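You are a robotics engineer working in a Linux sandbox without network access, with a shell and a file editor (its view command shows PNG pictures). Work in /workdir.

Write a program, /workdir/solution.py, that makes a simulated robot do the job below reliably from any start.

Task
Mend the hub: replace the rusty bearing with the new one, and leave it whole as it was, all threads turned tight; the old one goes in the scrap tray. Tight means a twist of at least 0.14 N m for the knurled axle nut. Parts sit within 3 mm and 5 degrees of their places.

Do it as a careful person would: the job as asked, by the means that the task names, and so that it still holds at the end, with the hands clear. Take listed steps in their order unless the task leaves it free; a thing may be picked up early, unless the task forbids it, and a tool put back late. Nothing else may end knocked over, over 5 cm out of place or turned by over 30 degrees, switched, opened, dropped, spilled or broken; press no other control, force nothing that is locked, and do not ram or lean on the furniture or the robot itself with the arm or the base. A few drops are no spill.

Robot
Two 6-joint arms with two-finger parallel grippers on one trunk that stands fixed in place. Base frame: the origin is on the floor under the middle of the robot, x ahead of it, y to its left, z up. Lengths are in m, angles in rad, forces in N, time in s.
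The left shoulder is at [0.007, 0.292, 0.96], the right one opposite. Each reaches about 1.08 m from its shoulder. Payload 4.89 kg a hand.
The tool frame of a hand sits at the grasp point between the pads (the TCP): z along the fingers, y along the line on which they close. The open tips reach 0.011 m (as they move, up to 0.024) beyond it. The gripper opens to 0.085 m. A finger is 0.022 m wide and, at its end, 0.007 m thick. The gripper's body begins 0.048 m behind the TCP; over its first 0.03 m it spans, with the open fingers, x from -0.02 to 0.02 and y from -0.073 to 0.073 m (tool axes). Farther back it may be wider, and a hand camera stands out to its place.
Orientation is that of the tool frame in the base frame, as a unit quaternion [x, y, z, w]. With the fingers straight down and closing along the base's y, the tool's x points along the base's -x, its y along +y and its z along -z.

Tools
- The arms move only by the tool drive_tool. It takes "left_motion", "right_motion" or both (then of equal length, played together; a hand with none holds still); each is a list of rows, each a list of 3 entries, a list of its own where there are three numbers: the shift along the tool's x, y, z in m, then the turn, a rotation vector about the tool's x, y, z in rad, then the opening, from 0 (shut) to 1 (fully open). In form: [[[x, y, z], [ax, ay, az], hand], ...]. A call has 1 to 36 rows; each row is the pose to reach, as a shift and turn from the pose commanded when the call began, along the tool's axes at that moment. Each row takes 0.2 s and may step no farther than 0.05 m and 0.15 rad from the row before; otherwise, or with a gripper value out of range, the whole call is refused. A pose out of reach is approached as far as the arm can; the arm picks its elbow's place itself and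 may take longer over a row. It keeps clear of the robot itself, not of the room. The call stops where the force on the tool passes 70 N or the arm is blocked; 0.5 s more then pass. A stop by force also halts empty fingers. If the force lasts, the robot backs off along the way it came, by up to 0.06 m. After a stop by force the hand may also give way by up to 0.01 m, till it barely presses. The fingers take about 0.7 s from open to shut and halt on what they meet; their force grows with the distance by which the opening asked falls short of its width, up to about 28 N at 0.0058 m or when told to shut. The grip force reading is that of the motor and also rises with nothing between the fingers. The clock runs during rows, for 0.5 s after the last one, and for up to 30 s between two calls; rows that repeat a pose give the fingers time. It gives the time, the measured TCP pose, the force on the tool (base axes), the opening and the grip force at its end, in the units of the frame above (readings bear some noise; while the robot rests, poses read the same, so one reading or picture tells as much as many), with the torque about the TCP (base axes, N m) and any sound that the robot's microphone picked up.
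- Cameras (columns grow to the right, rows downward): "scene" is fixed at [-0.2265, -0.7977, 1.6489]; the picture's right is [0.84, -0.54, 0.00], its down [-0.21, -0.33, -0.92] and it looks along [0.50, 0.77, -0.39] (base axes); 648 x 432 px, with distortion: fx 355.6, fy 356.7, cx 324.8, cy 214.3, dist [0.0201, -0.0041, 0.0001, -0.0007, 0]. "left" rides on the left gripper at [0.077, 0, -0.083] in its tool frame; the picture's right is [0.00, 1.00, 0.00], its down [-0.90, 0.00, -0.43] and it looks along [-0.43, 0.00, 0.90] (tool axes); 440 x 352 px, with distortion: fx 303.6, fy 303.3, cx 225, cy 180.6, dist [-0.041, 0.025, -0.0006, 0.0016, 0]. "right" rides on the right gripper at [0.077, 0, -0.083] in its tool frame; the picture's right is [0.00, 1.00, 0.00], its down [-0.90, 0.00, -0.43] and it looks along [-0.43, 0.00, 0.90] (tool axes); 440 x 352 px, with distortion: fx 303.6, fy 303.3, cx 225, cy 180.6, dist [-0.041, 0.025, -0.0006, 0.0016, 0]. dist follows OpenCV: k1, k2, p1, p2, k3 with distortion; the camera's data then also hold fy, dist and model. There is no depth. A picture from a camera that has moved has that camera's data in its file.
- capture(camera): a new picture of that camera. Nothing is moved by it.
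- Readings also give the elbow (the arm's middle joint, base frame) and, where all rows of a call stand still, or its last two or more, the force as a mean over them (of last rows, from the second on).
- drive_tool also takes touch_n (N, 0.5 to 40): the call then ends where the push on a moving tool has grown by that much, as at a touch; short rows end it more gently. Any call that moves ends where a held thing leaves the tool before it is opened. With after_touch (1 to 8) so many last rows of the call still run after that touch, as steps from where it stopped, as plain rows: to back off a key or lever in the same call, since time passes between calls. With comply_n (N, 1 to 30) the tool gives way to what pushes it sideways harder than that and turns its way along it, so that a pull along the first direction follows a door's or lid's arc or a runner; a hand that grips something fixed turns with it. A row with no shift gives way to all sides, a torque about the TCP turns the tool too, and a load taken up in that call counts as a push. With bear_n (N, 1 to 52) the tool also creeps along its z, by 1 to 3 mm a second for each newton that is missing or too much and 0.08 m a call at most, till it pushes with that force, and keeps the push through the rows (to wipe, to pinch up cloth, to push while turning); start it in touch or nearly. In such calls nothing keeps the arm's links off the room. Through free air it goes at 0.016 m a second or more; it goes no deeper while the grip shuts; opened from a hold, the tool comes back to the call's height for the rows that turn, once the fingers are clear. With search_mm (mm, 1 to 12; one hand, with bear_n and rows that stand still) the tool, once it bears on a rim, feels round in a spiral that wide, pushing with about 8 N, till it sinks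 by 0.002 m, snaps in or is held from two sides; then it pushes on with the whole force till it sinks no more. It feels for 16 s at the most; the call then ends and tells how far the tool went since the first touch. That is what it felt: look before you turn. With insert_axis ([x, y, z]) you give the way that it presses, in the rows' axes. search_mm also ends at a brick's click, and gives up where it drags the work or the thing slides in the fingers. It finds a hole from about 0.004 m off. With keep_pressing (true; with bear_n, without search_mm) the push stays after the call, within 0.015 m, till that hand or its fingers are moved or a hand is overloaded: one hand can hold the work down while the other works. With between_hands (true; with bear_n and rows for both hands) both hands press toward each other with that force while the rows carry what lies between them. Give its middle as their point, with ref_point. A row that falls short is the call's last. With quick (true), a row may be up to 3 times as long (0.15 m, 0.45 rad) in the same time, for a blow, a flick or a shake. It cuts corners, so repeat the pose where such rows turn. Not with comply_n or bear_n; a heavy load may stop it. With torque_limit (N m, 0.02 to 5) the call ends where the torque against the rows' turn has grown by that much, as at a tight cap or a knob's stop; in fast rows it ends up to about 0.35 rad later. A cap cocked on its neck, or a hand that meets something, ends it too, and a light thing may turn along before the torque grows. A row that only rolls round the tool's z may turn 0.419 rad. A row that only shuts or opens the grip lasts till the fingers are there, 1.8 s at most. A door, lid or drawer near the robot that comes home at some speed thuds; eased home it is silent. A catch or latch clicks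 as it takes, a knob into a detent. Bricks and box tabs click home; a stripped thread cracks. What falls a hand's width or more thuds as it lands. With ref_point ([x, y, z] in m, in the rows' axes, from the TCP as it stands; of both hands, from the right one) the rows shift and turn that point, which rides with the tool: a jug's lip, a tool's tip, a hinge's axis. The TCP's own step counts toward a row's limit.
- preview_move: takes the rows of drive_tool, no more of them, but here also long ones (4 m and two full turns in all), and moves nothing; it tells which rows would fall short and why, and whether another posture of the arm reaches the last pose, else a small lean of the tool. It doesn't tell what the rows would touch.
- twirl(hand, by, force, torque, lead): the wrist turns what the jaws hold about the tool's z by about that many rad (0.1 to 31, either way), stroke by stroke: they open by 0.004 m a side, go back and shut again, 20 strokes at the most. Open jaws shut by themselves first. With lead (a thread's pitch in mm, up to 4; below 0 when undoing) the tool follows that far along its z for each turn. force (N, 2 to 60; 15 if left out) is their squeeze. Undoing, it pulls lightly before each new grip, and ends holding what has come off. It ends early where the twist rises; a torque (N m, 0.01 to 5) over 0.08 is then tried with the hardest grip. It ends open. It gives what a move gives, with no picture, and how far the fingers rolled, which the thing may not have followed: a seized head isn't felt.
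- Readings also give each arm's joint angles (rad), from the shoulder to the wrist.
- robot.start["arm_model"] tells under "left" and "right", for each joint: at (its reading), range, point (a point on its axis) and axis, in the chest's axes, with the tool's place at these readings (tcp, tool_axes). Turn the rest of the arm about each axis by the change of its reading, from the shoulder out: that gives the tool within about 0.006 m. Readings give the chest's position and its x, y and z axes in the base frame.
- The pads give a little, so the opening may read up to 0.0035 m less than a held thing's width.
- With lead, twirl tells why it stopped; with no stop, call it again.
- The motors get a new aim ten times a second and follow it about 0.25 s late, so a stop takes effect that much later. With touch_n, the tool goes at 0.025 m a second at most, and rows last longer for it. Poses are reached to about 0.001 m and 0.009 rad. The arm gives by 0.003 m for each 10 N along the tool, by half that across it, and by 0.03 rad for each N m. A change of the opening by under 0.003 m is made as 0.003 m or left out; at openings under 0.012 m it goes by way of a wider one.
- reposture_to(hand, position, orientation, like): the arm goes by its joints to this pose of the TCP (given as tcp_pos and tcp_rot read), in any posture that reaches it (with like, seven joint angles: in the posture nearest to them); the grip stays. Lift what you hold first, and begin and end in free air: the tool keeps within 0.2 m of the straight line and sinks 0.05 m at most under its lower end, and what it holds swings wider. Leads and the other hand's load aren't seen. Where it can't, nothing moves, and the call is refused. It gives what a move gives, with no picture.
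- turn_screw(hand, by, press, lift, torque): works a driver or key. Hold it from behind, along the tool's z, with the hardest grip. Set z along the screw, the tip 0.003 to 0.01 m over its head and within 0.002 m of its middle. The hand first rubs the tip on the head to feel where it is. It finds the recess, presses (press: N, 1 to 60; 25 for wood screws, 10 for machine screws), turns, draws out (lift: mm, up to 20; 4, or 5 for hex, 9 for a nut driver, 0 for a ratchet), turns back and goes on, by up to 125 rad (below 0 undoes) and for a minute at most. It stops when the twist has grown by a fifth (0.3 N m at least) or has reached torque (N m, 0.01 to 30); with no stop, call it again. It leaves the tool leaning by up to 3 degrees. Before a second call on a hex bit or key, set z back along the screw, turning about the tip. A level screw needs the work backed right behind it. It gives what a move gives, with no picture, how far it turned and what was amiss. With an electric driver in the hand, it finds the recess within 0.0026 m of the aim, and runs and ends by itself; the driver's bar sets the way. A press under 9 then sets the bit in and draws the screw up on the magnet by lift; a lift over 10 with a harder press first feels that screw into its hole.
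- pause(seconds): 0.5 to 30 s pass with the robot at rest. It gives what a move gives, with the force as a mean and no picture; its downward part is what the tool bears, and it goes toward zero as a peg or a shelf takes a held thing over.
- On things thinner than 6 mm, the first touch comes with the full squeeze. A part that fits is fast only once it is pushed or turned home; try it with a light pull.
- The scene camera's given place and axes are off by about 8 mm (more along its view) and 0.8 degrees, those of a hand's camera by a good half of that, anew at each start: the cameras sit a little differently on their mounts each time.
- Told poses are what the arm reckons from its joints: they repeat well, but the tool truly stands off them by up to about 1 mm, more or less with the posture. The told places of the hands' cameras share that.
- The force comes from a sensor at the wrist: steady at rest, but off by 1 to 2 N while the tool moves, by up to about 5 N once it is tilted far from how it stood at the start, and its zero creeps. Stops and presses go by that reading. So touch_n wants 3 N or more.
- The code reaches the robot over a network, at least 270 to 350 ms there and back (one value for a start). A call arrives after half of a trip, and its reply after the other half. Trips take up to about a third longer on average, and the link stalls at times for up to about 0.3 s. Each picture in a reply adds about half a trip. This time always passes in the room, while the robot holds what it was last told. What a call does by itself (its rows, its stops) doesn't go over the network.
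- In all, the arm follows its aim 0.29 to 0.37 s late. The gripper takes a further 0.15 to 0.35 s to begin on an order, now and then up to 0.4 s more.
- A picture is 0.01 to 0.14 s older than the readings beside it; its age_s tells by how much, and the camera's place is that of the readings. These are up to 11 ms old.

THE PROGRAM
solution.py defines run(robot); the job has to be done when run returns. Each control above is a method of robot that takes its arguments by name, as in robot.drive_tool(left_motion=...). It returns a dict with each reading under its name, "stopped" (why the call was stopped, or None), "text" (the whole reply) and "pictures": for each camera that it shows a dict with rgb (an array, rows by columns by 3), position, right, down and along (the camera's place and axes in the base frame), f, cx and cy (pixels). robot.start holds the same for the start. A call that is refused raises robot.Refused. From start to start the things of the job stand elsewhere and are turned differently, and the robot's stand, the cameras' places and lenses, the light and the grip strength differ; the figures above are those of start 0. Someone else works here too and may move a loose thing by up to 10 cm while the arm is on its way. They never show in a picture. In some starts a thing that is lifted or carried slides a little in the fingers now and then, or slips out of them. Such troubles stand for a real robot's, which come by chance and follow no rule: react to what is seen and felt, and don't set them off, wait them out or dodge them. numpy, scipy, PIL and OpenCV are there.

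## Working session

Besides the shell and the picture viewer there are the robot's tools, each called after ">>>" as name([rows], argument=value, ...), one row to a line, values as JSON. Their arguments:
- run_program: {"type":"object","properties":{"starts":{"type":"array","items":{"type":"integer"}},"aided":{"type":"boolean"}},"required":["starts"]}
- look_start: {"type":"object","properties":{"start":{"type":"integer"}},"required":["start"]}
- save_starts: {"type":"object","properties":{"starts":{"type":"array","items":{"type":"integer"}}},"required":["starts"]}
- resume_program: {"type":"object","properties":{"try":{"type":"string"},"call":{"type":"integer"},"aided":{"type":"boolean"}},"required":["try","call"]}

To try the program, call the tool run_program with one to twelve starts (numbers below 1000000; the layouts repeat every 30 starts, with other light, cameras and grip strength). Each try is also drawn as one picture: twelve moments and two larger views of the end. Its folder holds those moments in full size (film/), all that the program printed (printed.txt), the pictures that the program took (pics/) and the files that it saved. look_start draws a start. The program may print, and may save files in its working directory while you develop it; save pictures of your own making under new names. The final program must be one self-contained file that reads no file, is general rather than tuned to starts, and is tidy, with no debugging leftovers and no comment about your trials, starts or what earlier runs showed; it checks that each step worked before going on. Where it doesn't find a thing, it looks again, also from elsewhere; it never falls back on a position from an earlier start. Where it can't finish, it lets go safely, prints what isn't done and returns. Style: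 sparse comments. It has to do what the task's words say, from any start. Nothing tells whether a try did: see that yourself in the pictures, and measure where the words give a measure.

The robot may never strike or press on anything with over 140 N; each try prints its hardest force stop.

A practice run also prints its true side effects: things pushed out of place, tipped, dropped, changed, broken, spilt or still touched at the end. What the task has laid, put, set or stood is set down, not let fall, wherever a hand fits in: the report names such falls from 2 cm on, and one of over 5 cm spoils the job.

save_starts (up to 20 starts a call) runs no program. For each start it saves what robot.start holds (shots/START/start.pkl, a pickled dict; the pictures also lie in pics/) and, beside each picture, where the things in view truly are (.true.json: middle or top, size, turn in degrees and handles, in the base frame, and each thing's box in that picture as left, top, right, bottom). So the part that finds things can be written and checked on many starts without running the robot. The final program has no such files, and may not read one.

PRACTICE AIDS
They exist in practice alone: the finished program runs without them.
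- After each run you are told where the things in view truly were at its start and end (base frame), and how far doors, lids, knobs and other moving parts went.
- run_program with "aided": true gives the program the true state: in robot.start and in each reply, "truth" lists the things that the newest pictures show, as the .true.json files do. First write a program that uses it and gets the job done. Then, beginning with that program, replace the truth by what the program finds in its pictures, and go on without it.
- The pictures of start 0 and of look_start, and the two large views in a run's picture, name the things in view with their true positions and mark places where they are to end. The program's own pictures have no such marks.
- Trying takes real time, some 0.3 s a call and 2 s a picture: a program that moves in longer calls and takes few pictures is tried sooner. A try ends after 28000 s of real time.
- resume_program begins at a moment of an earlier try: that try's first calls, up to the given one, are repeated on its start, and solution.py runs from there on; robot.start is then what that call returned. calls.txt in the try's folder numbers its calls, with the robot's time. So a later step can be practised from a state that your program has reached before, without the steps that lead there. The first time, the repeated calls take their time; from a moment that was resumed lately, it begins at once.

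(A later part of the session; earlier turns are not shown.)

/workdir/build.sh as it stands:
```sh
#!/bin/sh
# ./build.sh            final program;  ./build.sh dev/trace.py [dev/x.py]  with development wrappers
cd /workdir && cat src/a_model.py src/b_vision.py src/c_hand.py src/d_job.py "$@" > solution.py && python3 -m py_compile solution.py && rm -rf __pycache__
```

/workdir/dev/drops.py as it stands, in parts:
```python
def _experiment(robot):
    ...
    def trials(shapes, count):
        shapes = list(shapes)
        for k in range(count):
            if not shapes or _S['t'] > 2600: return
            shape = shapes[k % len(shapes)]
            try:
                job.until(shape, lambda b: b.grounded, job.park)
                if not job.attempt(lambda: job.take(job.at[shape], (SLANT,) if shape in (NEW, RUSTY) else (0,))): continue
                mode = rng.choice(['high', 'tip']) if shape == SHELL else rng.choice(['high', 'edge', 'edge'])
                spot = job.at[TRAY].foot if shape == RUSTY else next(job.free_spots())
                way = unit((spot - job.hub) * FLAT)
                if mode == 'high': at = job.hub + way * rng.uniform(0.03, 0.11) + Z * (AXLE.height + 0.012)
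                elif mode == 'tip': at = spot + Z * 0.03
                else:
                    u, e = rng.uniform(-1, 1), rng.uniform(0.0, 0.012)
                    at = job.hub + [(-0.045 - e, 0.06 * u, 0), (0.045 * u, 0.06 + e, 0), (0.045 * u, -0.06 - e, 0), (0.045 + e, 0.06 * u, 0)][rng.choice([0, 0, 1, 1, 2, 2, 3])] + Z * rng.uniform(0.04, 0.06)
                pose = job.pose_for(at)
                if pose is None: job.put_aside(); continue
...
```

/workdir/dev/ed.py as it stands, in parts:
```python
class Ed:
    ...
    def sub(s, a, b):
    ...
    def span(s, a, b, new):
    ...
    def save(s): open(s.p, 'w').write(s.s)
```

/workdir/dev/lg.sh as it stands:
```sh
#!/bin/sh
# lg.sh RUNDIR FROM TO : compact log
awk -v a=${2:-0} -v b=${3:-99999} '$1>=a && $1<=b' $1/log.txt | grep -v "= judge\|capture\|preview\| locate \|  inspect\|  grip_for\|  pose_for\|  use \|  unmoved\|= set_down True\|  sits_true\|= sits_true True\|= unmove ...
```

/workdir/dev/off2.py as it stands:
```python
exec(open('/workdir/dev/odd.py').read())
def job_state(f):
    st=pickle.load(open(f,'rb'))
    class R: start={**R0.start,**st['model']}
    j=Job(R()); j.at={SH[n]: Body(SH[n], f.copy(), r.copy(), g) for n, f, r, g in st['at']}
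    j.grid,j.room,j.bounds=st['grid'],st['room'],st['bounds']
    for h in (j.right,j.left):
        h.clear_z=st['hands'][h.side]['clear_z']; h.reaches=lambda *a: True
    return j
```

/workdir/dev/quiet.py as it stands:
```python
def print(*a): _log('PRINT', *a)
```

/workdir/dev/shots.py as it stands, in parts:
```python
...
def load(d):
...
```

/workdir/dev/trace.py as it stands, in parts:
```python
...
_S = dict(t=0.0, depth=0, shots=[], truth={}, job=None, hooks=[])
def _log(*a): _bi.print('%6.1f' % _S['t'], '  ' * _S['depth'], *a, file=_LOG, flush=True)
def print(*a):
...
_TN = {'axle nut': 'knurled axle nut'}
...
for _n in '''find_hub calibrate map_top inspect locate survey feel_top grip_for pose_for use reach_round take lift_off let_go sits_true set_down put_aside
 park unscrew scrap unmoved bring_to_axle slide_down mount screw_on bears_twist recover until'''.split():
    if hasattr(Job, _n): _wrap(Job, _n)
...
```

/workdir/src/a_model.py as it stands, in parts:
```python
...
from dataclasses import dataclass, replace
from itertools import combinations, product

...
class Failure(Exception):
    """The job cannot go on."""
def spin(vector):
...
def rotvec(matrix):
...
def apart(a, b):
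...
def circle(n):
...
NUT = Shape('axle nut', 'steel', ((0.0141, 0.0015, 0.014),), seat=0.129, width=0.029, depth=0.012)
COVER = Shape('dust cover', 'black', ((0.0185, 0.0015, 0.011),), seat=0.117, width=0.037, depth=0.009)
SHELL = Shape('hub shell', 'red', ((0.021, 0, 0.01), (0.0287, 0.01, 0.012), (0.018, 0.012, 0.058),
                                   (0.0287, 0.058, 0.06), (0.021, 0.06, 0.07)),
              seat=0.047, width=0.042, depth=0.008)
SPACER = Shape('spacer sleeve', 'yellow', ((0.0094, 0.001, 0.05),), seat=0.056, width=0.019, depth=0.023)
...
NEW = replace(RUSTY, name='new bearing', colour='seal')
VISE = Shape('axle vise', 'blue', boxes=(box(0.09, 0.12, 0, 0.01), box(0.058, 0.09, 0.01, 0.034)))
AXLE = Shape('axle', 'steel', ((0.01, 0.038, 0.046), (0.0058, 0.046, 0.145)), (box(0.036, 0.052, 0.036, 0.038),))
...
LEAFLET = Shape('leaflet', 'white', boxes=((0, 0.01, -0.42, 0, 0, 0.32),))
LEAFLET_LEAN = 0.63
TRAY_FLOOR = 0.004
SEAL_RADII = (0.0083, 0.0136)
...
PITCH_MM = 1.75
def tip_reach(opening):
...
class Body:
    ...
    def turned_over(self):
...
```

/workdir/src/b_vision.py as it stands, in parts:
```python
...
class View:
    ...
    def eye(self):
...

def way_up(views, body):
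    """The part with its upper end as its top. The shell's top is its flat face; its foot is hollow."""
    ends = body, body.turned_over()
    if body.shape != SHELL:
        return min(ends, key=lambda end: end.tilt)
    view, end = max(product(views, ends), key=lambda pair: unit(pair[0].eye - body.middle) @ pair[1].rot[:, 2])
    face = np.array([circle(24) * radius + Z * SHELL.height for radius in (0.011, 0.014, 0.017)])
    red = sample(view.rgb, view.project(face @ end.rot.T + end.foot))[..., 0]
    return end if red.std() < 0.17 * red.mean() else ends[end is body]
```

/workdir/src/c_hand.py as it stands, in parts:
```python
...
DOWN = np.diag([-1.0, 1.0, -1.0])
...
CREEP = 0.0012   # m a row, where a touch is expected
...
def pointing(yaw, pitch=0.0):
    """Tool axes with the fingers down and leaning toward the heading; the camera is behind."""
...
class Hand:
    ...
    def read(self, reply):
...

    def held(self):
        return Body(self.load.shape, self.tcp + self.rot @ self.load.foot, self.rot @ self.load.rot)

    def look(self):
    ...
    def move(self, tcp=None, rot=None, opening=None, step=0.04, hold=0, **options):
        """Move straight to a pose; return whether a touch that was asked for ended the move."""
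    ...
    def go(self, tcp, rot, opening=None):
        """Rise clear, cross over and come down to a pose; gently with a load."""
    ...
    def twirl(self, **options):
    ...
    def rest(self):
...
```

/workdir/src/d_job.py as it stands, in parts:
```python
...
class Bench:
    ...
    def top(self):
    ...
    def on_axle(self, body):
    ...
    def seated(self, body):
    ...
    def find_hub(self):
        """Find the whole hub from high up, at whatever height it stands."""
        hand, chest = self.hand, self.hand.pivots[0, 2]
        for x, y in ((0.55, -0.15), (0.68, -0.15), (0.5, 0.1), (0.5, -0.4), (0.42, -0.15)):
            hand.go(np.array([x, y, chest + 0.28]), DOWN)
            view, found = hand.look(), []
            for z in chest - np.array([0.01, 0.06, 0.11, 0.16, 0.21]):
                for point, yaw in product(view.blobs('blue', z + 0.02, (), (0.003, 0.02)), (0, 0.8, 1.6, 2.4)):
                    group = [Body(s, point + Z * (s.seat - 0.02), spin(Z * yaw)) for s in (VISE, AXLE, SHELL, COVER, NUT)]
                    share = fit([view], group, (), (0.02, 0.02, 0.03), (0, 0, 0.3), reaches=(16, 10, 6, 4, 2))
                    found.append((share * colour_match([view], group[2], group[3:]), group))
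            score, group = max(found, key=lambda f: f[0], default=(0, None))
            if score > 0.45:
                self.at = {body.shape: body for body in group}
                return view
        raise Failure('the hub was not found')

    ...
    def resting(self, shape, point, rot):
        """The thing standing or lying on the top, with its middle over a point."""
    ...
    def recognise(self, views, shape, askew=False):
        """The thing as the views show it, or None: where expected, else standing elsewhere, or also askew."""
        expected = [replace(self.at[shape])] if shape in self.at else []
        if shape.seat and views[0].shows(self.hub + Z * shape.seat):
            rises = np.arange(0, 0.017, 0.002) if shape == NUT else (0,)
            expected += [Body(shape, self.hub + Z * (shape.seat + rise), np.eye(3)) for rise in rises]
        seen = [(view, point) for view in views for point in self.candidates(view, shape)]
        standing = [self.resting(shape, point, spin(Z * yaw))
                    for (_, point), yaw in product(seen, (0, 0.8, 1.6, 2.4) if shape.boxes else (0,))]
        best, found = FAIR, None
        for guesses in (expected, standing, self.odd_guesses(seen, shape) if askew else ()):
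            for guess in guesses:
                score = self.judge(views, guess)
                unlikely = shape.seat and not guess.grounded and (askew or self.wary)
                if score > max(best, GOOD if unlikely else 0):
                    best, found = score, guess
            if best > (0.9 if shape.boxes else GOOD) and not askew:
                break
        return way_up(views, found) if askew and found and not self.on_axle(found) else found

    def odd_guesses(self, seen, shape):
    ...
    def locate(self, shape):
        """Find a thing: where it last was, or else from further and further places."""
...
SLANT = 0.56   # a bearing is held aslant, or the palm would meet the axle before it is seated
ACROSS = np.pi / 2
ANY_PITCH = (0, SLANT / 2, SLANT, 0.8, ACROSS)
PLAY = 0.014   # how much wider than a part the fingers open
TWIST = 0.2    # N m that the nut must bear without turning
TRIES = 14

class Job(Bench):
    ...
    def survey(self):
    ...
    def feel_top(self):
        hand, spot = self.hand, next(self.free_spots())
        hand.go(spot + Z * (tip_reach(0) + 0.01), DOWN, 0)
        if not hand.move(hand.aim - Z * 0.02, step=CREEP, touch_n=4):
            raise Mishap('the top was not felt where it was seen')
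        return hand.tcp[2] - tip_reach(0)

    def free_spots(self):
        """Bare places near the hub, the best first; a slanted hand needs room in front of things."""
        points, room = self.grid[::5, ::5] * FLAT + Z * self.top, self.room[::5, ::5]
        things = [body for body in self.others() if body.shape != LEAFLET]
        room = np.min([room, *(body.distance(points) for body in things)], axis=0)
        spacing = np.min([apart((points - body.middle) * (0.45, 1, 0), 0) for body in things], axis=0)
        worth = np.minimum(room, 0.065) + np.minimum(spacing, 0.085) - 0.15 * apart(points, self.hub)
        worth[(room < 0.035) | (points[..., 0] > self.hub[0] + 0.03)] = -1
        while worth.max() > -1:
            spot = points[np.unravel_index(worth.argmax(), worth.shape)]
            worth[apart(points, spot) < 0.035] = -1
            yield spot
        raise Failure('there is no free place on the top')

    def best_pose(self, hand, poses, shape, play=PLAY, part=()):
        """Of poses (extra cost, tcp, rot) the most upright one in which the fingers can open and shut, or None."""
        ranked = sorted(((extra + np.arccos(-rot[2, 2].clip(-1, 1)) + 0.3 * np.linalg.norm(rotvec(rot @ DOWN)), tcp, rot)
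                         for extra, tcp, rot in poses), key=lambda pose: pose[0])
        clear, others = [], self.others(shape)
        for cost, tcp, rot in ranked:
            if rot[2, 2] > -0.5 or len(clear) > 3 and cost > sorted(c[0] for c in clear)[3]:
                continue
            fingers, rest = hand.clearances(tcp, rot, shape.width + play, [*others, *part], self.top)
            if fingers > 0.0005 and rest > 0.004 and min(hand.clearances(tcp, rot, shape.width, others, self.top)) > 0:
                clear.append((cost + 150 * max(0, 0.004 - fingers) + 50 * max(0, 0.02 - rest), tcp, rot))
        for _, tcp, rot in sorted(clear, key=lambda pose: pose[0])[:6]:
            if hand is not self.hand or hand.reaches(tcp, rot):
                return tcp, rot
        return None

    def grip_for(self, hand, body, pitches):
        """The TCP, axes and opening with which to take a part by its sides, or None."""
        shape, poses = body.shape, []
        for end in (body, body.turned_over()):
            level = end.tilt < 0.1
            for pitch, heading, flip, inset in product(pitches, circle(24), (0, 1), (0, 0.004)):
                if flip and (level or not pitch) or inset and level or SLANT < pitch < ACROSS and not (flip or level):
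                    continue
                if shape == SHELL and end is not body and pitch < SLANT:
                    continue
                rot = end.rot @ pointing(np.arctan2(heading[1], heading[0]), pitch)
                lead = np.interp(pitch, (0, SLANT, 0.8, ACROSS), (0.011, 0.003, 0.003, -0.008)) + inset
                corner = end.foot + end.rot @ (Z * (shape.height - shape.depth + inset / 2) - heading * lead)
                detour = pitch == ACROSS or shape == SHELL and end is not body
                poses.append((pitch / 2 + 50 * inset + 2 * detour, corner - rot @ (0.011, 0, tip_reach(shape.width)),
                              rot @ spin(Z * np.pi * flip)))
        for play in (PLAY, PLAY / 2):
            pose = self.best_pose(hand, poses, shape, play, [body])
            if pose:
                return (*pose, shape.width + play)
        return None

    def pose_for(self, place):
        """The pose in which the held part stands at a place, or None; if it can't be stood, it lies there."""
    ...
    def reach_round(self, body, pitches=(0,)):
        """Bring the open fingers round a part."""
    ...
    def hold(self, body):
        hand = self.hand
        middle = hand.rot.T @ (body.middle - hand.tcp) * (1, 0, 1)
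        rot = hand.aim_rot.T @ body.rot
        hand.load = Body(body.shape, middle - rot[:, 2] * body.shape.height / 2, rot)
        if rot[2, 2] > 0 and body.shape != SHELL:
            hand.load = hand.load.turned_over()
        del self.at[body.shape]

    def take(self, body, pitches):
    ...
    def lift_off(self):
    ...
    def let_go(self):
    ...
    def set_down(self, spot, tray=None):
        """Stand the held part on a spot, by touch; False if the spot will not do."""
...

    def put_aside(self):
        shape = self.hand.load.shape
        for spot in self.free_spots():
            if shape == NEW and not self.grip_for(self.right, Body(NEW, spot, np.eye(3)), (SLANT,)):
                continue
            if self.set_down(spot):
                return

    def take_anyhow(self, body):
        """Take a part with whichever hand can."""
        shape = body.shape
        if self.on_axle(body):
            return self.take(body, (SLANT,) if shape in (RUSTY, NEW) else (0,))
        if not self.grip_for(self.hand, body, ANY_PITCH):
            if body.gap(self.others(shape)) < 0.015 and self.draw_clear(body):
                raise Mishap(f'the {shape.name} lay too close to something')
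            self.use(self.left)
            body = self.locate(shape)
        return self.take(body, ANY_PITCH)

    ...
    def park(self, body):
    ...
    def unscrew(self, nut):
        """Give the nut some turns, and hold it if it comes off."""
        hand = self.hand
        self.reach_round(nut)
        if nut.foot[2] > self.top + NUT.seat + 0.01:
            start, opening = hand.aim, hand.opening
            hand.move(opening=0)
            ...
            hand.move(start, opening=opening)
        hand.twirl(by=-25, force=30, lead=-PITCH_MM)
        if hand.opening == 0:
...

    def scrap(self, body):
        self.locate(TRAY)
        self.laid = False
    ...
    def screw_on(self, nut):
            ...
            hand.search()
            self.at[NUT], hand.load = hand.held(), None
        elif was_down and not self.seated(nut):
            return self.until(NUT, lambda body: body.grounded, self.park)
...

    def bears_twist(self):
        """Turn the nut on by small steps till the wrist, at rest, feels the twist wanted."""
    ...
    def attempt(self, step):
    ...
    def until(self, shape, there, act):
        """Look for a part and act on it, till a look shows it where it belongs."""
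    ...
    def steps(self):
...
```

```bash
cd /workdir; python3 - <<'E'
import sys; sys.path.insert(0,'dev')
from ed import Ed
Ed('a_model.py').sub("LEAFLET_LEAN = 0.63\n", "SIDED = (SHELL, NUT)   # these go on one way up only\nLEAFLET_LEAN = 0.63\n").save()
Ed('b_vision.py').sub('''def way_up(views, body):
    """The part with its upper end as its top. The shell's top is its flat face; its foot is hollow."""
    ends = body, body.turned_over()
    if body.shape != SHELL:
        return min(ends, key=lambda end: end.tilt)
''','''def way_up(views, body, was):
    """The part with the right end as its top: the shell's flat face, else the end nearer to how it was."""
    ends = body, body.turned_over()
    if body.shape != SHELL:
        return max(ends, key=lambda end: end.rot[:, 2] @ was.rot[:, 2])
''').save()
e=Ed('d_job.py')
e.sub('''        return way_up(views, found) if askew and found and not self.on_axle(found) else found
''','''        if askew and found and not self.on_axle(found):
            return way_up(views, found, self.at[shape] if shape == NUT else self.at[VISE])
        return found
''')
e.sub('''            level = end.tilt < 0.1
            for pitch, heading, flip, inset in product(pitches, circle(24), (0, 1), (0, 0.004)):
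                if flip and (level or not pitch) or inset and level or SLANT < pitch < ACROSS and not (flip or level):
                    continue
                if shape == SHELL and end is not body and pitch < SLANT:
                    continue
''','''            level, wrong_end = end.tilt < 0.1, shape in SIDED and end is not body
            for pitch, heading, flip, inset in product(pitches, circle(24), (0, 1), (0, 0.004)):
                needless = flip and (level and not wrong_end or not pitch) or inset and level
                if needless or pitch == STEEP and not (flip or level) or wrong_end and pitch < STEEP:
                    continue
''')
e.sub("(0, SLANT, 0.8, ACROSS), (0.011","(0, SLANT, STEEP, ACROSS), (0.011")
e.sub('''                detour = pitch == ACROSS or shape == SHELL and end is not body
                poses.append((pitch / 2 + 50 * inset + 2 * detour, corner - rot @ (0.011, 0, tip_reach(shape.width)),
                              rot @ spin(Z * np.pi * flip)))
''','''                cost = pitch / 2 + 50 * inset + 2 * (pitch == ACROSS or wrong_end)
                poses.append((cost, corner - rot @ (0.011, 0, tip_reach(shape.width)), rot @ spin(Z * np.pi * flip)))
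''')
e.sub('''ACROSS = np.pi / 2
ANY_PITCH = (0, SLANT / 2, SLANT, 0.8, ACROSS)''','''STEEP = 0.8    # held so, a part can be both stood and laid on its side
ACROSS = np.pi / 2
ANY_PITCH = (0, SLANT / 2, SLANT, STEEP, ACROSS)''')
e.sub("TRIES = 14","TRIES = 20")
e.sub("if rot[2, 2] > 0 and body.shape != SHELL:","if rot[2, 2] > 0 and body.shape not in SIDED:")
e.span('''        if nut.foot[2] > self.top + NUT.seat + 0.01:
''','''        hand.twirl(by=-25''','''        if nut.foot[2] > self.top + NUT.seat + 0.01 and self.comes_off(nut):
            return
''')
e.sub('''    def scrap(self, body):''','''    def comes_off(self, nut):
        """Pull lightly on the nut between the fingers, and lift it off if it follows."""
        hand, start = self.hand, self.hand.aim
        hand.move(opening=0)
        if hand.move(start + Z * 0.012, step=CREEP, touch_n=5):
            hand.move(start, opening=NUT.width + PLAY)
            return False
        self.hold(replace(nut, foot=nut.foot + Z * 0.012))
        self.lift_off()
        return True

    def scrap(self, body):''')
e.span('''            self.at[NUT], hand.load = hand.held(), None
''','''    def bears_twist''','''            nut, hand.load = hand.held(), None
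            self.at[NUT] = nut
        elif was_down and not self.seated(nut):
            return self.until(NUT, lambda body: body.grounded, self.park)
        else:
            self.reach_round(nut)
        if was_down:
            self.tight = self.bears_twist()
        else:
            text = hand.twirl(by=25, force=20, lead=PITCH_MM, torque=0.26)
            self.run_down = 'twist' in text or self.seated(nut)
        hand.move(opening=NUT.width + PLAY)
        if was_down and not self.tight and self.comes_off(nut):   # it takes no thread, so it is upside down
            self.put_aside()
            self.at[NUT] = self.at[NUT].turned_over()

''')
e.sub('''                    group = [Body(s, point + Z * (s.seat - 0.02), spin(Z * yaw)) for s in (VISE, AXLE, SHELL, COVER, NUT)]
''','''                    foot, rot = point - Z * 0.02, spin(Z * yaw)
                    group = [Body(shape, foot + Z * shape.seat, rot) for shape in (VISE, AXLE, SHELL, COVER, NUT)]
''')
e.sub('''        ranked = sorted(((extra + np.arccos(-rot[2, 2].clip(-1, 1)) + 0.3 * np.linalg.norm(rotvec(rot @ DOWN)), tcp, rot)
                         for extra, tcp, rot in poses), key=lambda pose: pose[0])
        clear, others = [], self.others(shape)
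        for cost, tcp, rot in ranked:
''','''        poses = [(extra + np.arccos(-rot[2, 2].clip(-1, 1)) + 0.3 * np.linalg.norm(rotvec(rot @ DOWN)), tcp, rot)
                 for extra, tcp, rot in poses]
        clear, others = [], self.others(shape)
        for cost, tcp, rot in sorted(poses, key=lambda pose: pose[0]):
''')
e.save()
E
./build.sh dev/trace.py && awk 'length>120{print FILENAME": "FNR": "length}' src/*.py
cat > /tmp/chk.py <<'E'
exec(open('/workdir/dev/off2.py').read())
for run in ('022_start57','022_start30','022_start41','022_start52'):
    f=sorted(glob.glob('runs/%s/state_*.pkl'%run), key=lambda f:int(f.split('_')[-1][:-4]))
    j=job_state(f[3]); h=j.right
    for shape in (NUT,SHELL):
        if shape==SHELL: j=job_state(f[2]); h=j.right
        b=j.at[shape].turned_over()
        for k in range(4):
            if b.grounded: break
            j.at[shape]=b; h.load=None
            g=j.grip_for(h,b,ANY_PITCH)
            if not g: print('no grip'); break
            h.tcp,h.rot,h.aim_rot=g[0],g[1],g[1]; j.hold(b)
            for spot in j.free_spots():
                p=j.pose_for(spot)
                if p: break
            h.tcp,h.rot=p; b=h.held(); b.grounded=b.tilt<0.5
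            print(run,shape.name,'grip z',g[1][:,2].round(2),'x',g[1][:,0].round(2),'put z',p[1][:,2].round(2),'x',p[1][:,0].round(2),'axis',b.rot[:,2].round(2),(b.middle-j.hub).round(3))
E
python3 /tmp/chk.py
```

```text
022_start57 axle nut grip z [-0.36 -0.62 -0.7 ] x [-0.35 -0.6   0.72] put z [-0.   -0.7  -0.72] x [ 0.    0.72 -0.7 ] axis [-0. -1.  0.] [-0.12   0.07   0.014]
022_start57 axle nut grip z [-0.    0.85 -0.53] x [0.   0.53 0.85] put z [ 0.53 -0.   -0.85] x [-0.85  0.   -0.53] axis [0. 0. 1.] [-0.12   0.07   0.007]
022_start57 hub shell grip z [ 0.72 -0.   -0.7 ] x [-0.7  -0.   -0.72] put z [-0.67  0.18 -0.72] x [-0.69  0.19  0.7 ] axis [-0.97  0.26 -0.  ] [-0.13   0.16   0.029]
022_start57 hub shell grip z [ 0.67 -0.18 -0.72] x [-0.69  0.19 -0.7 ] put z [-0.72  0.   -0.7 ] x [-0.7   0.    0.72] axis [-0.  0.  1.] [-0.13   0.16   0.035]
022_start30 axle nut grip z [-0.36  0.62 -0.7 ] x [-0.35  0.6   0.72] put z [-0.   -0.7  -0.72] x [ 0.    0.72 -0.7 ] axis [-0. -1.  0.] [-0.119 -0.07   0.014]
022_start30 axle nut grip z [-0.    0.85 -0.53] x [0.   0.53 0.85] put z [ 0.53 -0.   -0.85] x [-0.85  0.   -0.53] axis [-0. -0.  1.] [-0.119 -0.07   0.007]
022_start30 hub shell grip z [ 0.72 -0.   -0.7 ] x [-0.7  -0.   -0.72] put z [ 0.35  0.6  -0.72] x [0.36 0.62 0.7 ] axis [ 0.5   0.87 -0.  ] [0.    0.14  0.029]
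022_start30 hub shell grip z [-0. -0. -1.] x [-0.5  -0.87  0.  ] put z [ 0.  0. -1.] x [0. 1. 0.] axis [-0. -1. -0.] [0.    0.14  0.029]
022_start30 hub shell grip z [-0.  0. -1.] x [0. 1. 0.] put z [ 0.  0. -1.] x [0. 1. 0.] axis [-0. -1.  0.] [0.    0.14  0.029]
022_start30 hub shell grip z [-0.  0. -1.] x [ 0.  1. -0.] put z [ 0.  0. -1.] x [0. 1. 0.] axis [-0. -1.  0.] [0.    0.14  0.029]
022_start41 axle nut grip z [-0.36  0.62 -0.7 ] x [-0.35  0.6   0.72] put z [-0.   -0.7  -0.72] x [ 0.    0.72 -0.7 ] axis [-0. -1.  0.] [-0.12  -0.07   0.014]
022_start41 axle nut grip z [-0.    0.85 -0.53] x [0.   0.53 0.85] put z [ 0.53 -0.   -0.85] x [-0.85  0.   -0.53] axis [-0. -0.  1.] [-0.12  -0.07   0.007]
022_start41 hub shell grip z [ 0.72 -0.   -0.7 ] x [-0.7  -0.   -0.72] put z [-0.49  0.49 -0.72] x [-0.51  0.51  0.7 ] axis [-0.71  0.71 -0.  ] [0.    0.14  0.029]
022_start41 hub shell grip z [ 0.49 -0.49 -0.72] x [-0.51  0.51 -0.7 ] put z [-0.51  0.51 -0.7 ] x [-0.49  0.49  0.72] axis [0. 0. 1.] [0.    0.14  0.035]
022_start52 axle nut grip z [-0.36  0.62 -0.7 ] x [-0.35  0.6   0.72] put z [-0.   -0.7  -0.72] x [ 0.    0.72 -0.7 ] axis [-0. -1.  0.] [-0.12  -0.07   0.014]
022_start52 axle nut grip z [-0.    0.85 -0.53] x [0.   0.53 0.85] put z [ 0.53 -0.   -0.85] x [-0.85  0.   -0.53] axis [-0. -0.  1.] [-0.12  -0.07   0.007]
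022_start52 hub shell grip z [ 0.72 -0.   -0.7 ] x [-0.7  -0.   -0.72] put z [-0.67  0.18 -0.72] x [-0.69  0.19  0.7 ] axis [-0.97  0.26 -0.  ] [-0.11  -0.15   0.029]
022_start52 hub shell grip z [ 0.67 -0.18 -0.72] x [-0.69  0.19 -0.7 ] put z [-0.72  0.   -0.7 ] x [-0.7   0.    0.72] axis [-0.  0.  1.] [-0.11  -0.15   0.035]
```

```bash
cd /workdir; python3 - <<'E'
import sys; sys.path.insert(0,'dev')
from ed import Ed
e=Ed('d_job.py')
e.sub("hand, spot = self.hand, next(self.free_spots())","hand, spot = self.hand, self.free_spots()[0]")
e.sub('''        while worth.max() > -1:
            spot = points[np.unravel_index(worth.argmax(), worth.shape)]
            worth[apart(points, spot) < 0.035] = -1
            yield spot
        raise Failure('there is no free place on the top')
''','''        spots = []
        while worth.max() > -1:
            spots.append(points[np.unravel_index(worth.argmax(), worth.shape)])
            worth[apart(points, spots[-1]) < 0.035] = -1
        if not spots:
            raise Failure('there is no free place on the top')
        return spots
''')
e.sub("        for end in (body, body.turned_over()):\n","        for end in (body, body.turned_over()) if pitches == ANY_PITCH else (body,):\n")
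e.span("    def put_aside(self):","    def take_anyhow",'''    def handy(self, spot):
        """Whether the held part, once set down there, can be taken up by its top again."""
        pose = self.pose_for(spot)
        if pose is None:
            return False
        body = self.hand.held(pose)
        pitches = (SLANT, STEEP) if body.tilt > 0.5 else (SLANT,) if body.shape == NEW else (0,)
        return bool(self.grip_for(self.right, body, pitches))

    def put_aside(self):
        spots = self.free_spots()
        if not any(self.set_down(spot) for spot in chain(filter(self.handy, spots), spots)):
            raise Failure(f'there is no place to put the {self.hand.load.shape.name}')

''')
e.save()
Ed('a_model.py').sub("import combinations, product","import chain, combinations, product").save()
Ed('c_hand.py').sub('''    def held(self):
        return Body(self.load.shape, self.tcp + self.rot @ self.load.foot, self.rot @ self.load.rot)
''','''    def held(self, pose=None):
        tcp, rot = pose or (self.tcp, self.rot)
        return Body(self.load.shape, tcp + rot @ self.load.foot, rot @ self.load.rot)
''').save()
E
sed -i 's/next(job.free_spots())/job.free_spots()[0]/' dev/drops.py
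./build.sh dev/trace.py && awk 'length>120{print FILENAME": "FNR": "length}' src/*.py
python3 - <<'E'
s=open('/tmp/chk.py').read()
s=s.replace("for spot in j.free_spots():","t=time.process_time(); sp=j.free_spots()\n            for spot in chain(filter(j.handy,sp),sp):").replace("(b.middle-j.hub).round(3))","(b.middle-j.hub).round(3),'%.1fs'%(time.process_time()-t),len(sp))")
open('/tmp/chk.py','w').write(s)
E
python3 /tmp/chk.py
```

```text
022_start57 axle nut grip z [-0.36 -0.62 -0.7 ] x [-0.35 -0.6   0.72] put z [-0.   -0.7  -0.72] x [ 0.    0.72 -0.7 ] axis [-0. -1.  0.] [-0.12   0.07   0.014] 0.6s 41
022_start57 axle nut grip z [-0.    0.85 -0.53] x [0.   0.53 0.85] put z [ 0.53 -0.   -0.85] x [-0.85  0.   -0.53] axis [0. 0. 1.] [-0.12   0.07   0.007] 0.3s 41
022_start57 hub shell grip z [ 0.72 -0.   -0.7 ] x [-0.7  -0.   -0.72] put z [-0.67  0.18 -0.72] x [-0.69  0.19  0.7 ] axis [-0.97  0.26 -0.  ] [-0.13   0.16   0.029] 0.5s 29
022_start57 hub shell grip z [ 0.67 -0.18 -0.72] x [-0.69  0.19 -0.7 ] put z [-0.72  0.   -0.7 ] x [-0.7   0.    0.72] axis [-0.  0.  1.] [-0.13   0.16   0.035] 0.3s 29
022_start30 axle nut grip z [-0.36  0.62 -0.7 ] x [-0.35  0.6   0.72] put z [-0.   -0.7  -0.72] x [ 0.    0.72 -0.7 ] axis [-0. -1.  0.] [-0.119 -0.07   0.014] 0.7s 48
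022_start30 axle nut grip z [-0.    0.85 -0.53] x [0.   0.53 0.85] put z [ 0.53 -0.   -0.85] x [-0.85  0.   -0.53] axis [-0. -0.  1.] [-0.119 -0.07   0.007] 0.2s 48
022_start30 hub shell grip z [ 0.72 -0.   -0.7 ] x [-0.7  -0.   -0.72] put z [ 0.    0.7  -0.72] x [0.   0.72 0.7 ] axis [ 0.  1. -0.] [-0.12   0.16   0.029] 4.1s 36
022_start30 hub shell grip z [ 0.36 -0.7  -0.62] x [ 0.35  0.72 -0.6 ] put z [-0.36  0.62 -0.7 ] x [-0.35  0.6   0.72] axis [-0.  0.  1.] [0.    0.14  0.035] 0.5s 36
022_start41 axle nut grip z [-0.36  0.62 -0.7 ] x [-0.35  0.6   0.72] put z [-0.   -0.7  -0.72] x [ 0.    0.72 -0.7 ] axis [-0. -1.  0.] [-0.12  -0.07   0.014] 0.6s 45
022_start41 axle nut grip z [-0.    0.85 -0.53] x [0.   0.53 0.85] put z [ 0.53 -0.   -0.85] x [-0.85  0.   -0.53] axis [-0. -0.  1.] [-0.12  -0.07   0.007] 0.2s 45
022_start41 hub shell grip z [ 0.72 -0.   -0.7 ] x [-0.7  -0.   -0.72] put z [-0.49  0.49 -0.72] x [-0.51  0.51  0.7 ] axis [-0.71  0.71 -0.  ] [0.    0.14  0.029] 0.5s 35
022_start41 hub shell grip z [ 0.49 -0.49 -0.72] x [-0.51  0.51 -0.7 ] put z [-0.51  0.51 -0.7 ] x [-0.49  0.49  0.72] axis [0. 0. 1.] [0.    0.14  0.035] 0.5s 35
022_start52 axle nut grip z [-0.36  0.62 -0.7 ] x [-0.35  0.6   0.72] put z [-0.   -0.7  -0.72] x [ 0.    0.72 -0.7 ] axis [-0. -1.  0.] [-0.12  -0.07   0.014] 0.6s 35
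022_start52 axle nut grip z [-0.    0.85 -0.53] x [0.   0.53 0.85] put z [ 0.53 -0.   -0.85] x [-0.85  0.   -0.53] axis [-0. -0.  1.] [-0.12  -0.07   0.007] 0.3s 35
022_start52 hub shell grip z [ 0.72 -0.   -0.7 ] x [-0.7  -0.   -0.72] put z [-0.67  0.18 -0.72] x [-0.69  0.19  0.7 ] axis [-0.97  0.26 -0.  ] [-0.11  -0.15   0.029] 0.4s 26
022_start52 hub shell grip z [ 0.67 -0.18 -0.72] x [-0.69  0.19 -0.7 ] put z [-0.72  0.   -0.7 ] x [-0.7   0.    0.72] axis [-0.  0.  1.] [-0.11  -0.15   0.035] 0.3s 26
```

```bash
cd /workdir; cat > dev/flips.py <<'E'
def _experiment(robot):
    global way_up
    job = Job(robot); hand = job.right; out = open('drops.txt', 'w')
    def true(shape):
        tr = _S['full'].get(_TN.get(shape.name, shape.name))
        return 'true(t%+.0f) %s tilt %s' % (tr[0] - _S['t'], np.round(np.array(tr[1]['centre']) - job.hub, 3), tr[1].get('tilt')) if tr else 'no truth'
    def say(what, shape): _bi.print('%5.0f' % _S['t'], what, shape.name, true(shape), file=out, flush=True); _log('SAY', what)
    job.survey(); steps = job.steps(); parked = lambda b: b.grounded
    try:
        job.until(*steps[0][1:]); say('parked', NUT)
        job.at[NUT] = job.at[NUT].turned_over()
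        job.until(NUT, parked, job.park); say('inverted', NUT)
        for s in steps[1:4]: job.until(*s[1:])
        real = way_up
        way_up = lambda v, b, w: real(v, b, w).turned_over() if b.shape == SHELL else real(v, b, w)
        job.at[SHELL] = job.at[SHELL].turned_over()
        for k in range(2): job.attempt(lambda: job.park(job.locate(SHELL))); say('turning', SHELL)
        way_up = real; job.wary = True; job.at[SHELL] = job.resting(SHELL, job.at[SHELL].middle, np.eye(3))
        job.until(SHELL, parked, job.park); say('righted', SHELL)
        b = job.locate(SPACER); job.take(b, (STEEP,))
        side = 1 if int(robot.start['pictures']['right']['f'] * 100) % 2 else -1
        rot = pointing(0, np.arctan(-hand.load.rot[2, 2] / hand.load.rot[0, 2]))
        at = job.hub + (0, side * 0.085, 0.0105)
        hand.go(at + Z * 0.002 - rot @ hand.load.middle, rot); job.let_go()
        hand.move(hand.aim + Z * 0.05)
        hand.go(job.hub + (0, side * 0.11, 0.028), DOWN, 0)
        hand.move(job.hub + (0, side * 0.088, 0.028), step=0.002, touch_n=4); hand.move(hand.aim + (0, side * 0.005, 0.03))
        job.wary = True; job.locate(SPACER); say('laid', SPACER)
        job.until(SPACER, parked, job.park); say('restood', SPACER)
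        for s in steps[4:]: job.until(*s[1:]); say('step', s[1])
        _bi.print('DONE', file=out, flush=True)
    except (Failure, Mishap) as e: _bi.print('JOB FAIL', e, file=out, flush=True)
    job.hand.rest()
E
sed -i 's/ park unscrew scrap/ park unscrew comes_off draw_clear scrap/' dev/trace.py; ./build.sh dev/trace.py dev/flips.py dev/quiet.py
```

```text
(no output)
```

>>> run_program(starts=[87,60,71,82], aided=true)

```text
start 87: the program ran to its end; ended at 928 s after 315 calls; force stops 0; side effects: none; picture: runs/023_start87/film.png
truly, at the start (base frame, m): new bearing middle [0.702, 0.055, 0.855], turned -40.0 degrees; hub shell middle [0.64, -0.11, 0.932], turned -90.0 degrees; dust cover middle [0.64, -0.11, 0.972], turned -90.0 degrees; knurled axle nut middle [0.64, -0.11, 0.986], turned -90.0 degrees; scrap top [0.68, -0.3, 0.854], turned -90.0 degrees; tumble dryer water tank middle [0.513, 0.078, 0.768], slid to 0.0 (shut 0.0, open 0.2); axle vise middle [0.64, -0.11, 0.922], turned -90.0 degrees; washing machine start button middle [0.464, 0.275, 0.76], slid to -0.0 (shut 0.0, open 0.002); scrap tray middle [0.68, -0.3, 0.861], turned -90.0 degrees
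truly, at the end (base frame, m): new bearing middle [0.702, 0.055, 0.855], turned -40.0 degrees; spacer sleeve middle [0.521, -0.26, 0.875], turned -90.0 degrees; hub shell middle [0.66, 0.009, 0.885], turned -106.0 degrees; dust cover middle [0.52, -0.04, 0.856], turned -90.0 degrees; knurled axle nut middle [0.521, -0.18, 0.857], turned -126.0 degrees; rusty bearing middle [0.64, -0.11, 0.901], turned -90.0 degrees; scrap top [0.68, -0.3, 0.854], turned -90.0 degrees; foot pump pedal middle [0.45, -0.59, 0.867], turned to -0.0 degrees (shut 0.0, open 24.0)
truly, parts that move: tumble dryer water tank slides from 0 (shut) to 200 (open) mm: 0 at the start, 0 to 0 on the way, 0 at the end; washing machine start button slides from 0 (shut) to 2 (open) mm: -0 at the start, -0 to -0 on the way, -0 at the end; tumble dryer program dial turns from 0 (shut) to 315 (open) degrees: -0 at the start, -0 to -0 on the way, -0 at the end; tumble dryer start button slides from 0 (shut) to 2 (open) mm: -0 at the start, -0 to -0 on the way, -0 at the end; foot pump pedal turns from 0 (shut) to 24 (open) degrees: -0 at the start, -0 to -0 on the way, -0 at the end; tumble dryer door turns from 0 (shut) to 130 (open) degrees: 0 at the start, 0 to 0 on the way, 0 at the end; washing machine power button slides from 0 (shut) to 2 (open) mm: -0 at the start, -0 to -0 on the way, -0 at the end; tumble dryer power button slides from 0 (shut) to 2 (open) mm: -0 at the start, -0 to -0 on the way, -0 at the end
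end t 928 cpu 89 pics 70

start 60: the program ran to its end; ended at 1100 s after 394 calls; force stops 0; side effects: none; picture: runs/023_start60/film.png
truly, at the start (base frame, m): new bearing middle [0.945, 0.13, 0.855], turned -89.0 degrees; hub shell middle [0.74, -0.11, 0.932], turned -90.0 degrees; dust cover middle [0.74, -0.11, 0.972], turned -90.0 degrees; knurled axle nut middle [0.74, -0.11, 0.986], turned -90.0 degrees; scrap top [0.78, -0.3, 0.854], turned -90.0 degrees; tumble dryer water tank middle [0.613, 0.078, 0.768], slid to 0.0 (shut 0.0, open 0.2)
truly, at the end (base frame, m): new bearing middle [0.945, 0.13, 0.855], turned -89.0 degrees; spacer sleeve middle [0.631, -0.26, 0.875], turned -90.0 degrees; hub shell middle [0.652, 0.222, 0.866], turned 46.0 degrees; dust cover middle [0.62, -0.04, 0.856], turned -90.0 degrees; knurled axle nut middle [0.62, -0.18, 0.857], turned -146.0 degrees; rusty bearing middle [0.74, -0.11, 0.901], turned -90.0 degrees; scrap top [0.78, -0.3, 0.854], turned -90.0 degrees; foot pump pedal middle [0.55, -0.59, 0.867], turned to -0.0 degrees (shut 0.0, open 24.0)
truly, parts that move: tumble dryer water tank slides from 0 (shut) to 200 (open) mm: 0 at the start, 0 to 0 on the way, 0 at the end; tumble dryer program dial turns from 0 (shut) to 315 (open) degrees: -0 at the start, -0 to -0 on the way, -0 at the end; tumble dryer power button slides from 0 (shut) to 2 (open) mm: -0 at the start, -0 to -0 on the way, -0 at the end; tumble dryer start button slides from 0 (shut) to 2 (open) mm: -0 at the start, -0 to -0 on the way, -0 at the end; foot pump pedal turns from 0 (shut) to 24 (open) degrees: -0 at the start, -0 to -0 on the way, -0 at the end; tumble dryer door turns from 0 (shut)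 to 130 (open) degrees: 0 at the start, 0 to 0 on the way, 0 at the end; washing machine start button slides from 0 (shut) to 2 (open) mm: -0 at the start, -0 to -0 on the way, -0 at the end; washing machine power button slides from 0 (shut) to 2 (open) mm: -0 at the start, -0 to -0 on the way, -0 at the end
end t 1100 cpu 139 pics 105

start 71: the program ran to its end; ended at 1106 s after 410 calls; force stops 0; side effects: hb shell on the floor; picture: runs/023_start71/film.png
truly, at the start (base frame, m): new bearing middle [0.764, 0.062, 0.855], turned -160.0 degrees; hub shell middle [0.69, -0.16, 0.932], turned -90.0 degrees; dust cover middle [0.69, -0.16, 0.972], turned -90.0 degrees; knurled axle nut middle [0.69, -0.16, 0.986], turned -90.0 degrees; scrap top [0.73, -0.35, 0.854], turned -90.0 degrees; axle vise middle [0.69, -0.16, 0.922], turned -90.0 degrees; tumble dryer water tank middle [0.563, 0.028, 0.768], slid to 0.0 (shut 0.0, open 0.2); washing machine start button middle [0.514, 0.225, 0.76], slid to -0.0 (shut 0.0, open 0.002); scrap tray middle [0.73, -0.35, 0.861], turned -90.0 degrees
truly, at the end (base frame, m): new bearing middle [0.764, 0.062, 0.855], turned -160.0 degrees; spacer sleeve middle [0.599, -0.28, 0.875], turned -159.0 degrees; hub shell middle [-0.534, 0.943, 0.029], turned -128.0 degrees; dust cover middle [0.57, -0.09, 0.856], turned -90.0 degrees; knurled axle nut middle [0.559, -0.192, 0.857], turned -39.0 degrees; rusty bearing middle [0.69, -0.16, 0.901], turned -90.0 degrees; scrap top [0.73, -0.35, 0.854], turned -90.0 degrees; foot pump pedal middle [0.5, -0.64, 0.867], turned to -0.0 degrees (shut 0.0, open 24.0)
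truly, parts that move: tumble dryer water tank slides from 0 (shut) to 200 (open) mm: 0 at the start, 0 to 0 on the way, 0 at the end; washing machine start button slides from 0 (shut) to 2 (open) mm: -0 at the start, -0 to -0 on the way, -0 at the end; tumble dryer program dial turns from 0 (shut) to 315 (open) degrees: -0 at the start, -0 to -0 on the way, -0 at the end; tumble dryer power button slides from 0 (shut) to 2 (open) mm: -0 at the start, -0 to -0 on the way, -0 at the end; tumble dryer start button slides from 0 (shut) to 2 (open) mm: -0 at the start, -0 to -0 on the way, -0 at the end; tumble dryer door turns from 0 (shut) to 130 (open) degrees: 0 at the start, 0 to 0 on the way, 0 at the end; washing machine power button slides from 0 (shut) to 2 (open) mm: -0 at the start, -0 to -0 on the way, -0 at the end; foot pump pedal turns from 0 (shut) to 24 (open) degrees: -0 at the start, -0 to -0 on the way, -0 at the end
end t 1105 cpu 126 pics 92

start 82: the program ran to its end; ended at 1202 s after 444 calls; force stops 0; side effects: none; picture: runs/023_start82/film.png
truly, at the start (base frame, m): new bearing middle [0.676, 0.025, 0.855], turned 13.0 degrees; hub shell middle [0.74, -0.11, 0.932], turned -90.0 degrees; dust cover middle [0.74, -0.11, 0.972], turned -90.0 degrees; knurled axle nut middle [0.74, -0.11, 0.986], turned -90.0 degrees; scrap top [0.78, -0.3, 0.854], turned -90.0 degrees; tumble dryer water tank middle [0.613, 0.078, 0.768], slid to 0.0 (shut 0.0, open 0.2); tumble dryer program dial middle [0.531, -0.105, 0.776], turned to -0.0 degrees (shut 0.0, open 315.0); foot pump pedal middle [0.55, -0.59, 0.867], turned to -0.0 degrees (shut 0.0, open 24.0)
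truly, at the end (base frame, m): 
truly, parts that move: tumble dryer water tank slides from 0 (shut) to 200 (open) mm: 0 at the start, 0 to 0 on the way, 0 at the end; tumble dryer program dial turns from 0 (shut) to 315 (open) degrees: -0 at the start, -0 to -0 on the way, -0 at the end; foot pump pedal turns from 0 (shut) to 24 (open) degrees: -0 at the start, -0 to -0 on the way, -0 at the end; tumble dryer power button slides from 0 (shut) to 2 (open) mm: -0 at the start, -0 to -0 on the way, -0 at the end; tumble dryer start button slides from 0 (shut) to 2 (open) mm: -0 at the start, -0 to -0 on the way, -0 at the end; tumble dryer door turns from 0 (shut) to 130 (open) degrees: 0 at the start, 0 to 0 on the way, 0 at the end; washing machine start button slides from 0 (shut) to 2 (open) mm: -0 at the start, -0 to -0 on the way, -0 at the end; washing machine power button slides from 0 (shut) to 2 (open) mm: -0 at the start, -0 to -0 on the way, -0 at the end
end t 1201 cpu 127 pics 100
```

```bash
cd /workdir; for r in runs/023_*; do echo $r; cat $r/drops.txt; done; sh dev/lg.sh runs/023_start87 660 930 200 | grep -v "touch_n': [67]"
```

```text
runs/023_start60
  506 parked axle nut true(t+0) [-0.12  -0.07   0.007] tilt 0
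  692 inverted axle nut true(t+0) [-0.119 -0.07   0.007] tilt 180
  942 turning hub shell true(t+0) [-0.114  0.16   0.029] tilt 90
 1016 turning hub shell true(t+0) [-0.087  0.332  0.016] tilt 125
JOB FAIL the hub shell was not found
runs/023_start71
  459 parked axle nut true(t+0) [-0.12  -0.07   0.006] tilt 0
  638 inverted axle nut true(t+0) [-0.131 -0.032  0.006] tilt 180
  931 turning hub shell true(t+0) [0.004 0.144 0.028] tilt 90
 1014 turning hub shell true(t+0) [-0.001  0.141  0.034] tilt 180
JOB FAIL there is no place to put the hub shell
runs/023_start82
  453 parked axle nut true(t+0) [-0.12  -0.07   0.007] tilt 0
  640 inverted axle nut true(t-8) [-0.119 -0.07   0.007] tilt 178
  895 turning hub shell true(t-263) [-0.     0.     0.082] tilt 0
  970 turning hub shell true(t-338) [-0.     0.     0.082] tilt 0
 1141 righted hub shell true(t-509) [-0.     0.     0.082] tilt 0
JOB FAIL the arm fell short
runs/023_start87
  470 parked axle nut true(t+0) [-0.12  -0.069  0.007] tilt 0
  654 inverted axle nut true(t+0) [-0.119 -0.069  0.007] tilt 180
JOB FAIL there is no place to put the hub shell
 678.8 #207 {'touch_n': 9} p [0.6402, -0.1109, 1.0326] F [0.0, 0.9, 0.0] Tz 0.03 w 0.0368 
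 678.8 put_aside
 678.8 = pose_for ([ 0.52 -0.0409 0.8742], R(z=[ 0. 0. -1.] y=[0. 1. 0.]))
 678.8 = grip_for ([ 0.5197 -0.0409 0.8744], R(z=[ 0. 0. -1.] y=[0. 1. 0.]), 0.0510)
 678.8 set_down [ 0.5197 -0.0409 0.8499]
 678.8 = pose_for ([ 0.52 -0.0409 0.8742], R(z=[ 0. 0. -1.] y=[0. 1. 0.]))
 694.1 #214 {'touch_n': 4} p [0.5203, -0.0413, 0.8861] F [1.1, 2.0, -0.1] Tz 0.04 w 0.0368 
 697.6 #215 {'touch_n': 4} p [0.5198, -0.0406, 0.8746] F [0.6, 1.5, 0.6] Tz 0.03 w 0.0368 row 13: TOUCH
 706.0 = inspect <dust cover [ 0.5203 -0.0406 0.8499] tilt 0.00 G err_mm [ 0.3 -0.6 -0.6]>
 706.0 until hub shell fn fn
 711.5 = inspect <hub shell [ 0.6397 -0.1109 0.8966] tilt 0.00 err_mm [-0.3 -0.9 -0.4]>
 711.5 = grip_for ([ 0.6397 -0.1109 0.9803], R(z=[ 0. 0. -1.] y=[0. 1. 0.]), 0.0560)
 735.4 #236 {'touch_n': 9} p [0.6399, -0.111, 1.0694] F [0.6, 1.7, -1.5] Tz 0.01 w 0.0421 
 737.8 #237 {'touch_n': 9} p [0.64, -0.111, 1.0907] F [0.9, 1.7, -1.5] Tz 0.02 w 0.0421 
 737.8 put_aside
 737.8 = pose_for ([0.5095 0.0591 0.9336], R(z=[ 0. 0. -1.] y=[0. 1. 0.]))
 737.8 = grip_for ([0.5097 0.0591 0.9336], R(z=[ 0. 0. -1.] y=[0. 1. 0.]), 0.0560)
 737.8 set_down [0.5097 0.0591 0.8499]
 737.8 = pose_for ([0.5095 0.0591 0.9336], R(z=[ 0. 0. -1.] y=[0. 1. 0.]))
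 755.4 #244 {'touch_n': 4} p [0.5091, 0.0593, 0.9454] F [0.5, 1.3, -0.9] Tz 0.03 w 0.0421 
 759.2 #245 {'touch_n': 4} p [0.5093, 0.0586, 0.9334] F [1.1, 1.7, 0.0] Tz 0.04 w 0.0421 row 14: TOUCH
 766.2 = inspect <hub shell [0.5098 0.0589 0.8499] tilt 0.00 G err_mm [ 0.8 -1.1 -0.1]>
 766.2 until spacer sleeve fn fn
 771.9 = inspect <spacer sleeve [ 0.6397 -0.1109 0.9064] tilt 0.00 err_mm [-0.3 -0.9 0.4]>
 771.9 = grip_for ([ 0.6397 -0.1109 0.9568], R(z=[ 0. 0. -1.] y=[0. 1. 0.]), 0.0330)
 796.6 #265 {'touch_n': 9} p [0.6397, -0.1107, 1.0575] F [0.7, 2.0, 0.1] Tz 0.02 w 0.0189 
 796.6 put_aside
 796.6 = pose_for ([ 0.5198 -0.2609 0.901 ], R(z=[ 0. 0. -1.] y=[0. 1. 0.]))
 796.6 = grip_for ([ 0.5197 -0.2609 0.9003], R(z=[ 0. 0. -1.] y=[0. 1. 0.]), 0.0330)
 796.6 set_down [ 0.5197 -0.2609 0.8499]
 796.6 = pose_for ([ 0.5198 -0.2609 0.901 ], R(z=[ 0. 0. -1.] y=[0. 1. 0.]))
 813.7 #272 {'touch_n': 4} p [0.5202, -0.2605, 0.913] F [1.1, 2.0, -0.1] Tz 0.06 w 0.0189 
 817.3 #273 {'touch_n': 4} p [0.5203, -0.2606, 0.9013] F [0.7, 1.8, 0.9] Tz 0.04 w 0.0189 row 14: TOUCH
 825.5 = inspect <spacer sleeve [ 0.5204 -0.2604 0.8499] tilt 0.00 G err_mm [-0.6 -0.4 -0.1]>
 846.6 = inspect <hub shell [0.5098 0.0587 0.9199] tilt 3.14 err_mm [ 0.8 -1.3 -0.1]>
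 846.6 = grip_for ([0.4989 0.0587 0.9349], R(z=[ 0.72 -0. -0.7 ] y=[ 0. 1. -0.]), 0.0560)
 846.6 = grip_for ([0.4989 0.0587 0.9349], R(z=[ 0.72 -0. -0.7 ] y=[ 0. 1. -0.]), 0.0560)
 883.8 put_aside
 883.8 = pose_for ([0.558 0.0461 0.8894], R(z=[-0.67 0.18 -0.72] y=[0.26 0.97 0. ]))
 883.8 = grip_for ([0.4614 0.072 0.8895], R(z=[ 0.67 -0.18 -0.72] y=[ 0.26 0.97 -0. ]), 0.0560)
 883.8 set_down [0.5097 0.0591 0.8499]
 883.8 = pose_for ([0.558 0.0461 0.8894], R(z=[-0.67 0.18 -0.72] y=[0.26 0.97 0. ]))
 901.8 = sits_true False
 901.8 = set_down False
 901.8 set_down [0.5097 0.0591 0.8499]
 901.8 = set_down False
 901.8 set_down [0.5297 0.0891 0.8499]
 901.8 = set_down False
 901.8 set_down [0.5597 0.1091 0.8499]
 901.8 = set_down False
 901.8 set_down [0.5397 0.0391 0.8499]
 901.8 = set_down False
 901.8 set_down [0.5997 0.1191 0.8499]
 901.8 = set_down False
 901.8 set_down [0.5797 0.0191 0.8499]
 901.8 = set_down False
 901.8 set_down [ 0.5297 -0.3409 0.8499]
 901.8 = set_down False
 901.8 set_down [0.5597 0.0691 0.8499]
 901.8 = set_down False
 901.8 set_down [0.6397 0.1191 0.8499]
 901.8 = set_down False
 901.8 set_down [0.4997 0.1091 0.8499]
 901.8 = set_down False
 901.8 set_down [ 0.4997 -0.1109 0.8499]
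 901.8 = set_down False
 901.8 set_down [0.5297 0.1291 0.8499]
 901.8 = set_down False
 901.8 set_down [0.6197 0.0191 0.8499]
 901.8 = set_down False
 901.8 set_down [0.5997 0.0791 0.8499]
 901.8 = set_down False
 901.8 set_down [ 0.5697 -0.3409 0.8499]
 901.8 = set_down False
 901.8 set_down [0.4797 0.0791 0.8499]
 901.8 = set_down False
 901.8 set_down [ 0.6497 -0.0009 0.8499]
 901.8 = set_down False
 901.8 set_down [ 0.4897 -0.3509 0.8499]
 901.8 = set_down False
 901.8 set_down [0.4897 0.0291 0.8499]
 901.8 = set_down False
 901.8 set_down [ 0.5397 -0.1209 0.8499]
 901.8 = set_down False
 901.8 set_down [ 0.5697 -0.2209 0.8499]
 901.8 = set_down False
 901.8 set_down [ 0.5697 -0.3009 0.8499]
 901.8 = set_down False
 901.8 set_down [ 0.4997 -0.3109 0.8499]
 901.8 = set_down False
 901.8 set_down [0.6297 0.0591 0.8499]
 901.8 = set_down False
 901.8 set_down [ 0.4897 -0.2209 0.8499]
 901.8 = set_down False
 901.8 set_down [ 0.5797 -0.2609 0.8499]
 901.8 = set_down False
```

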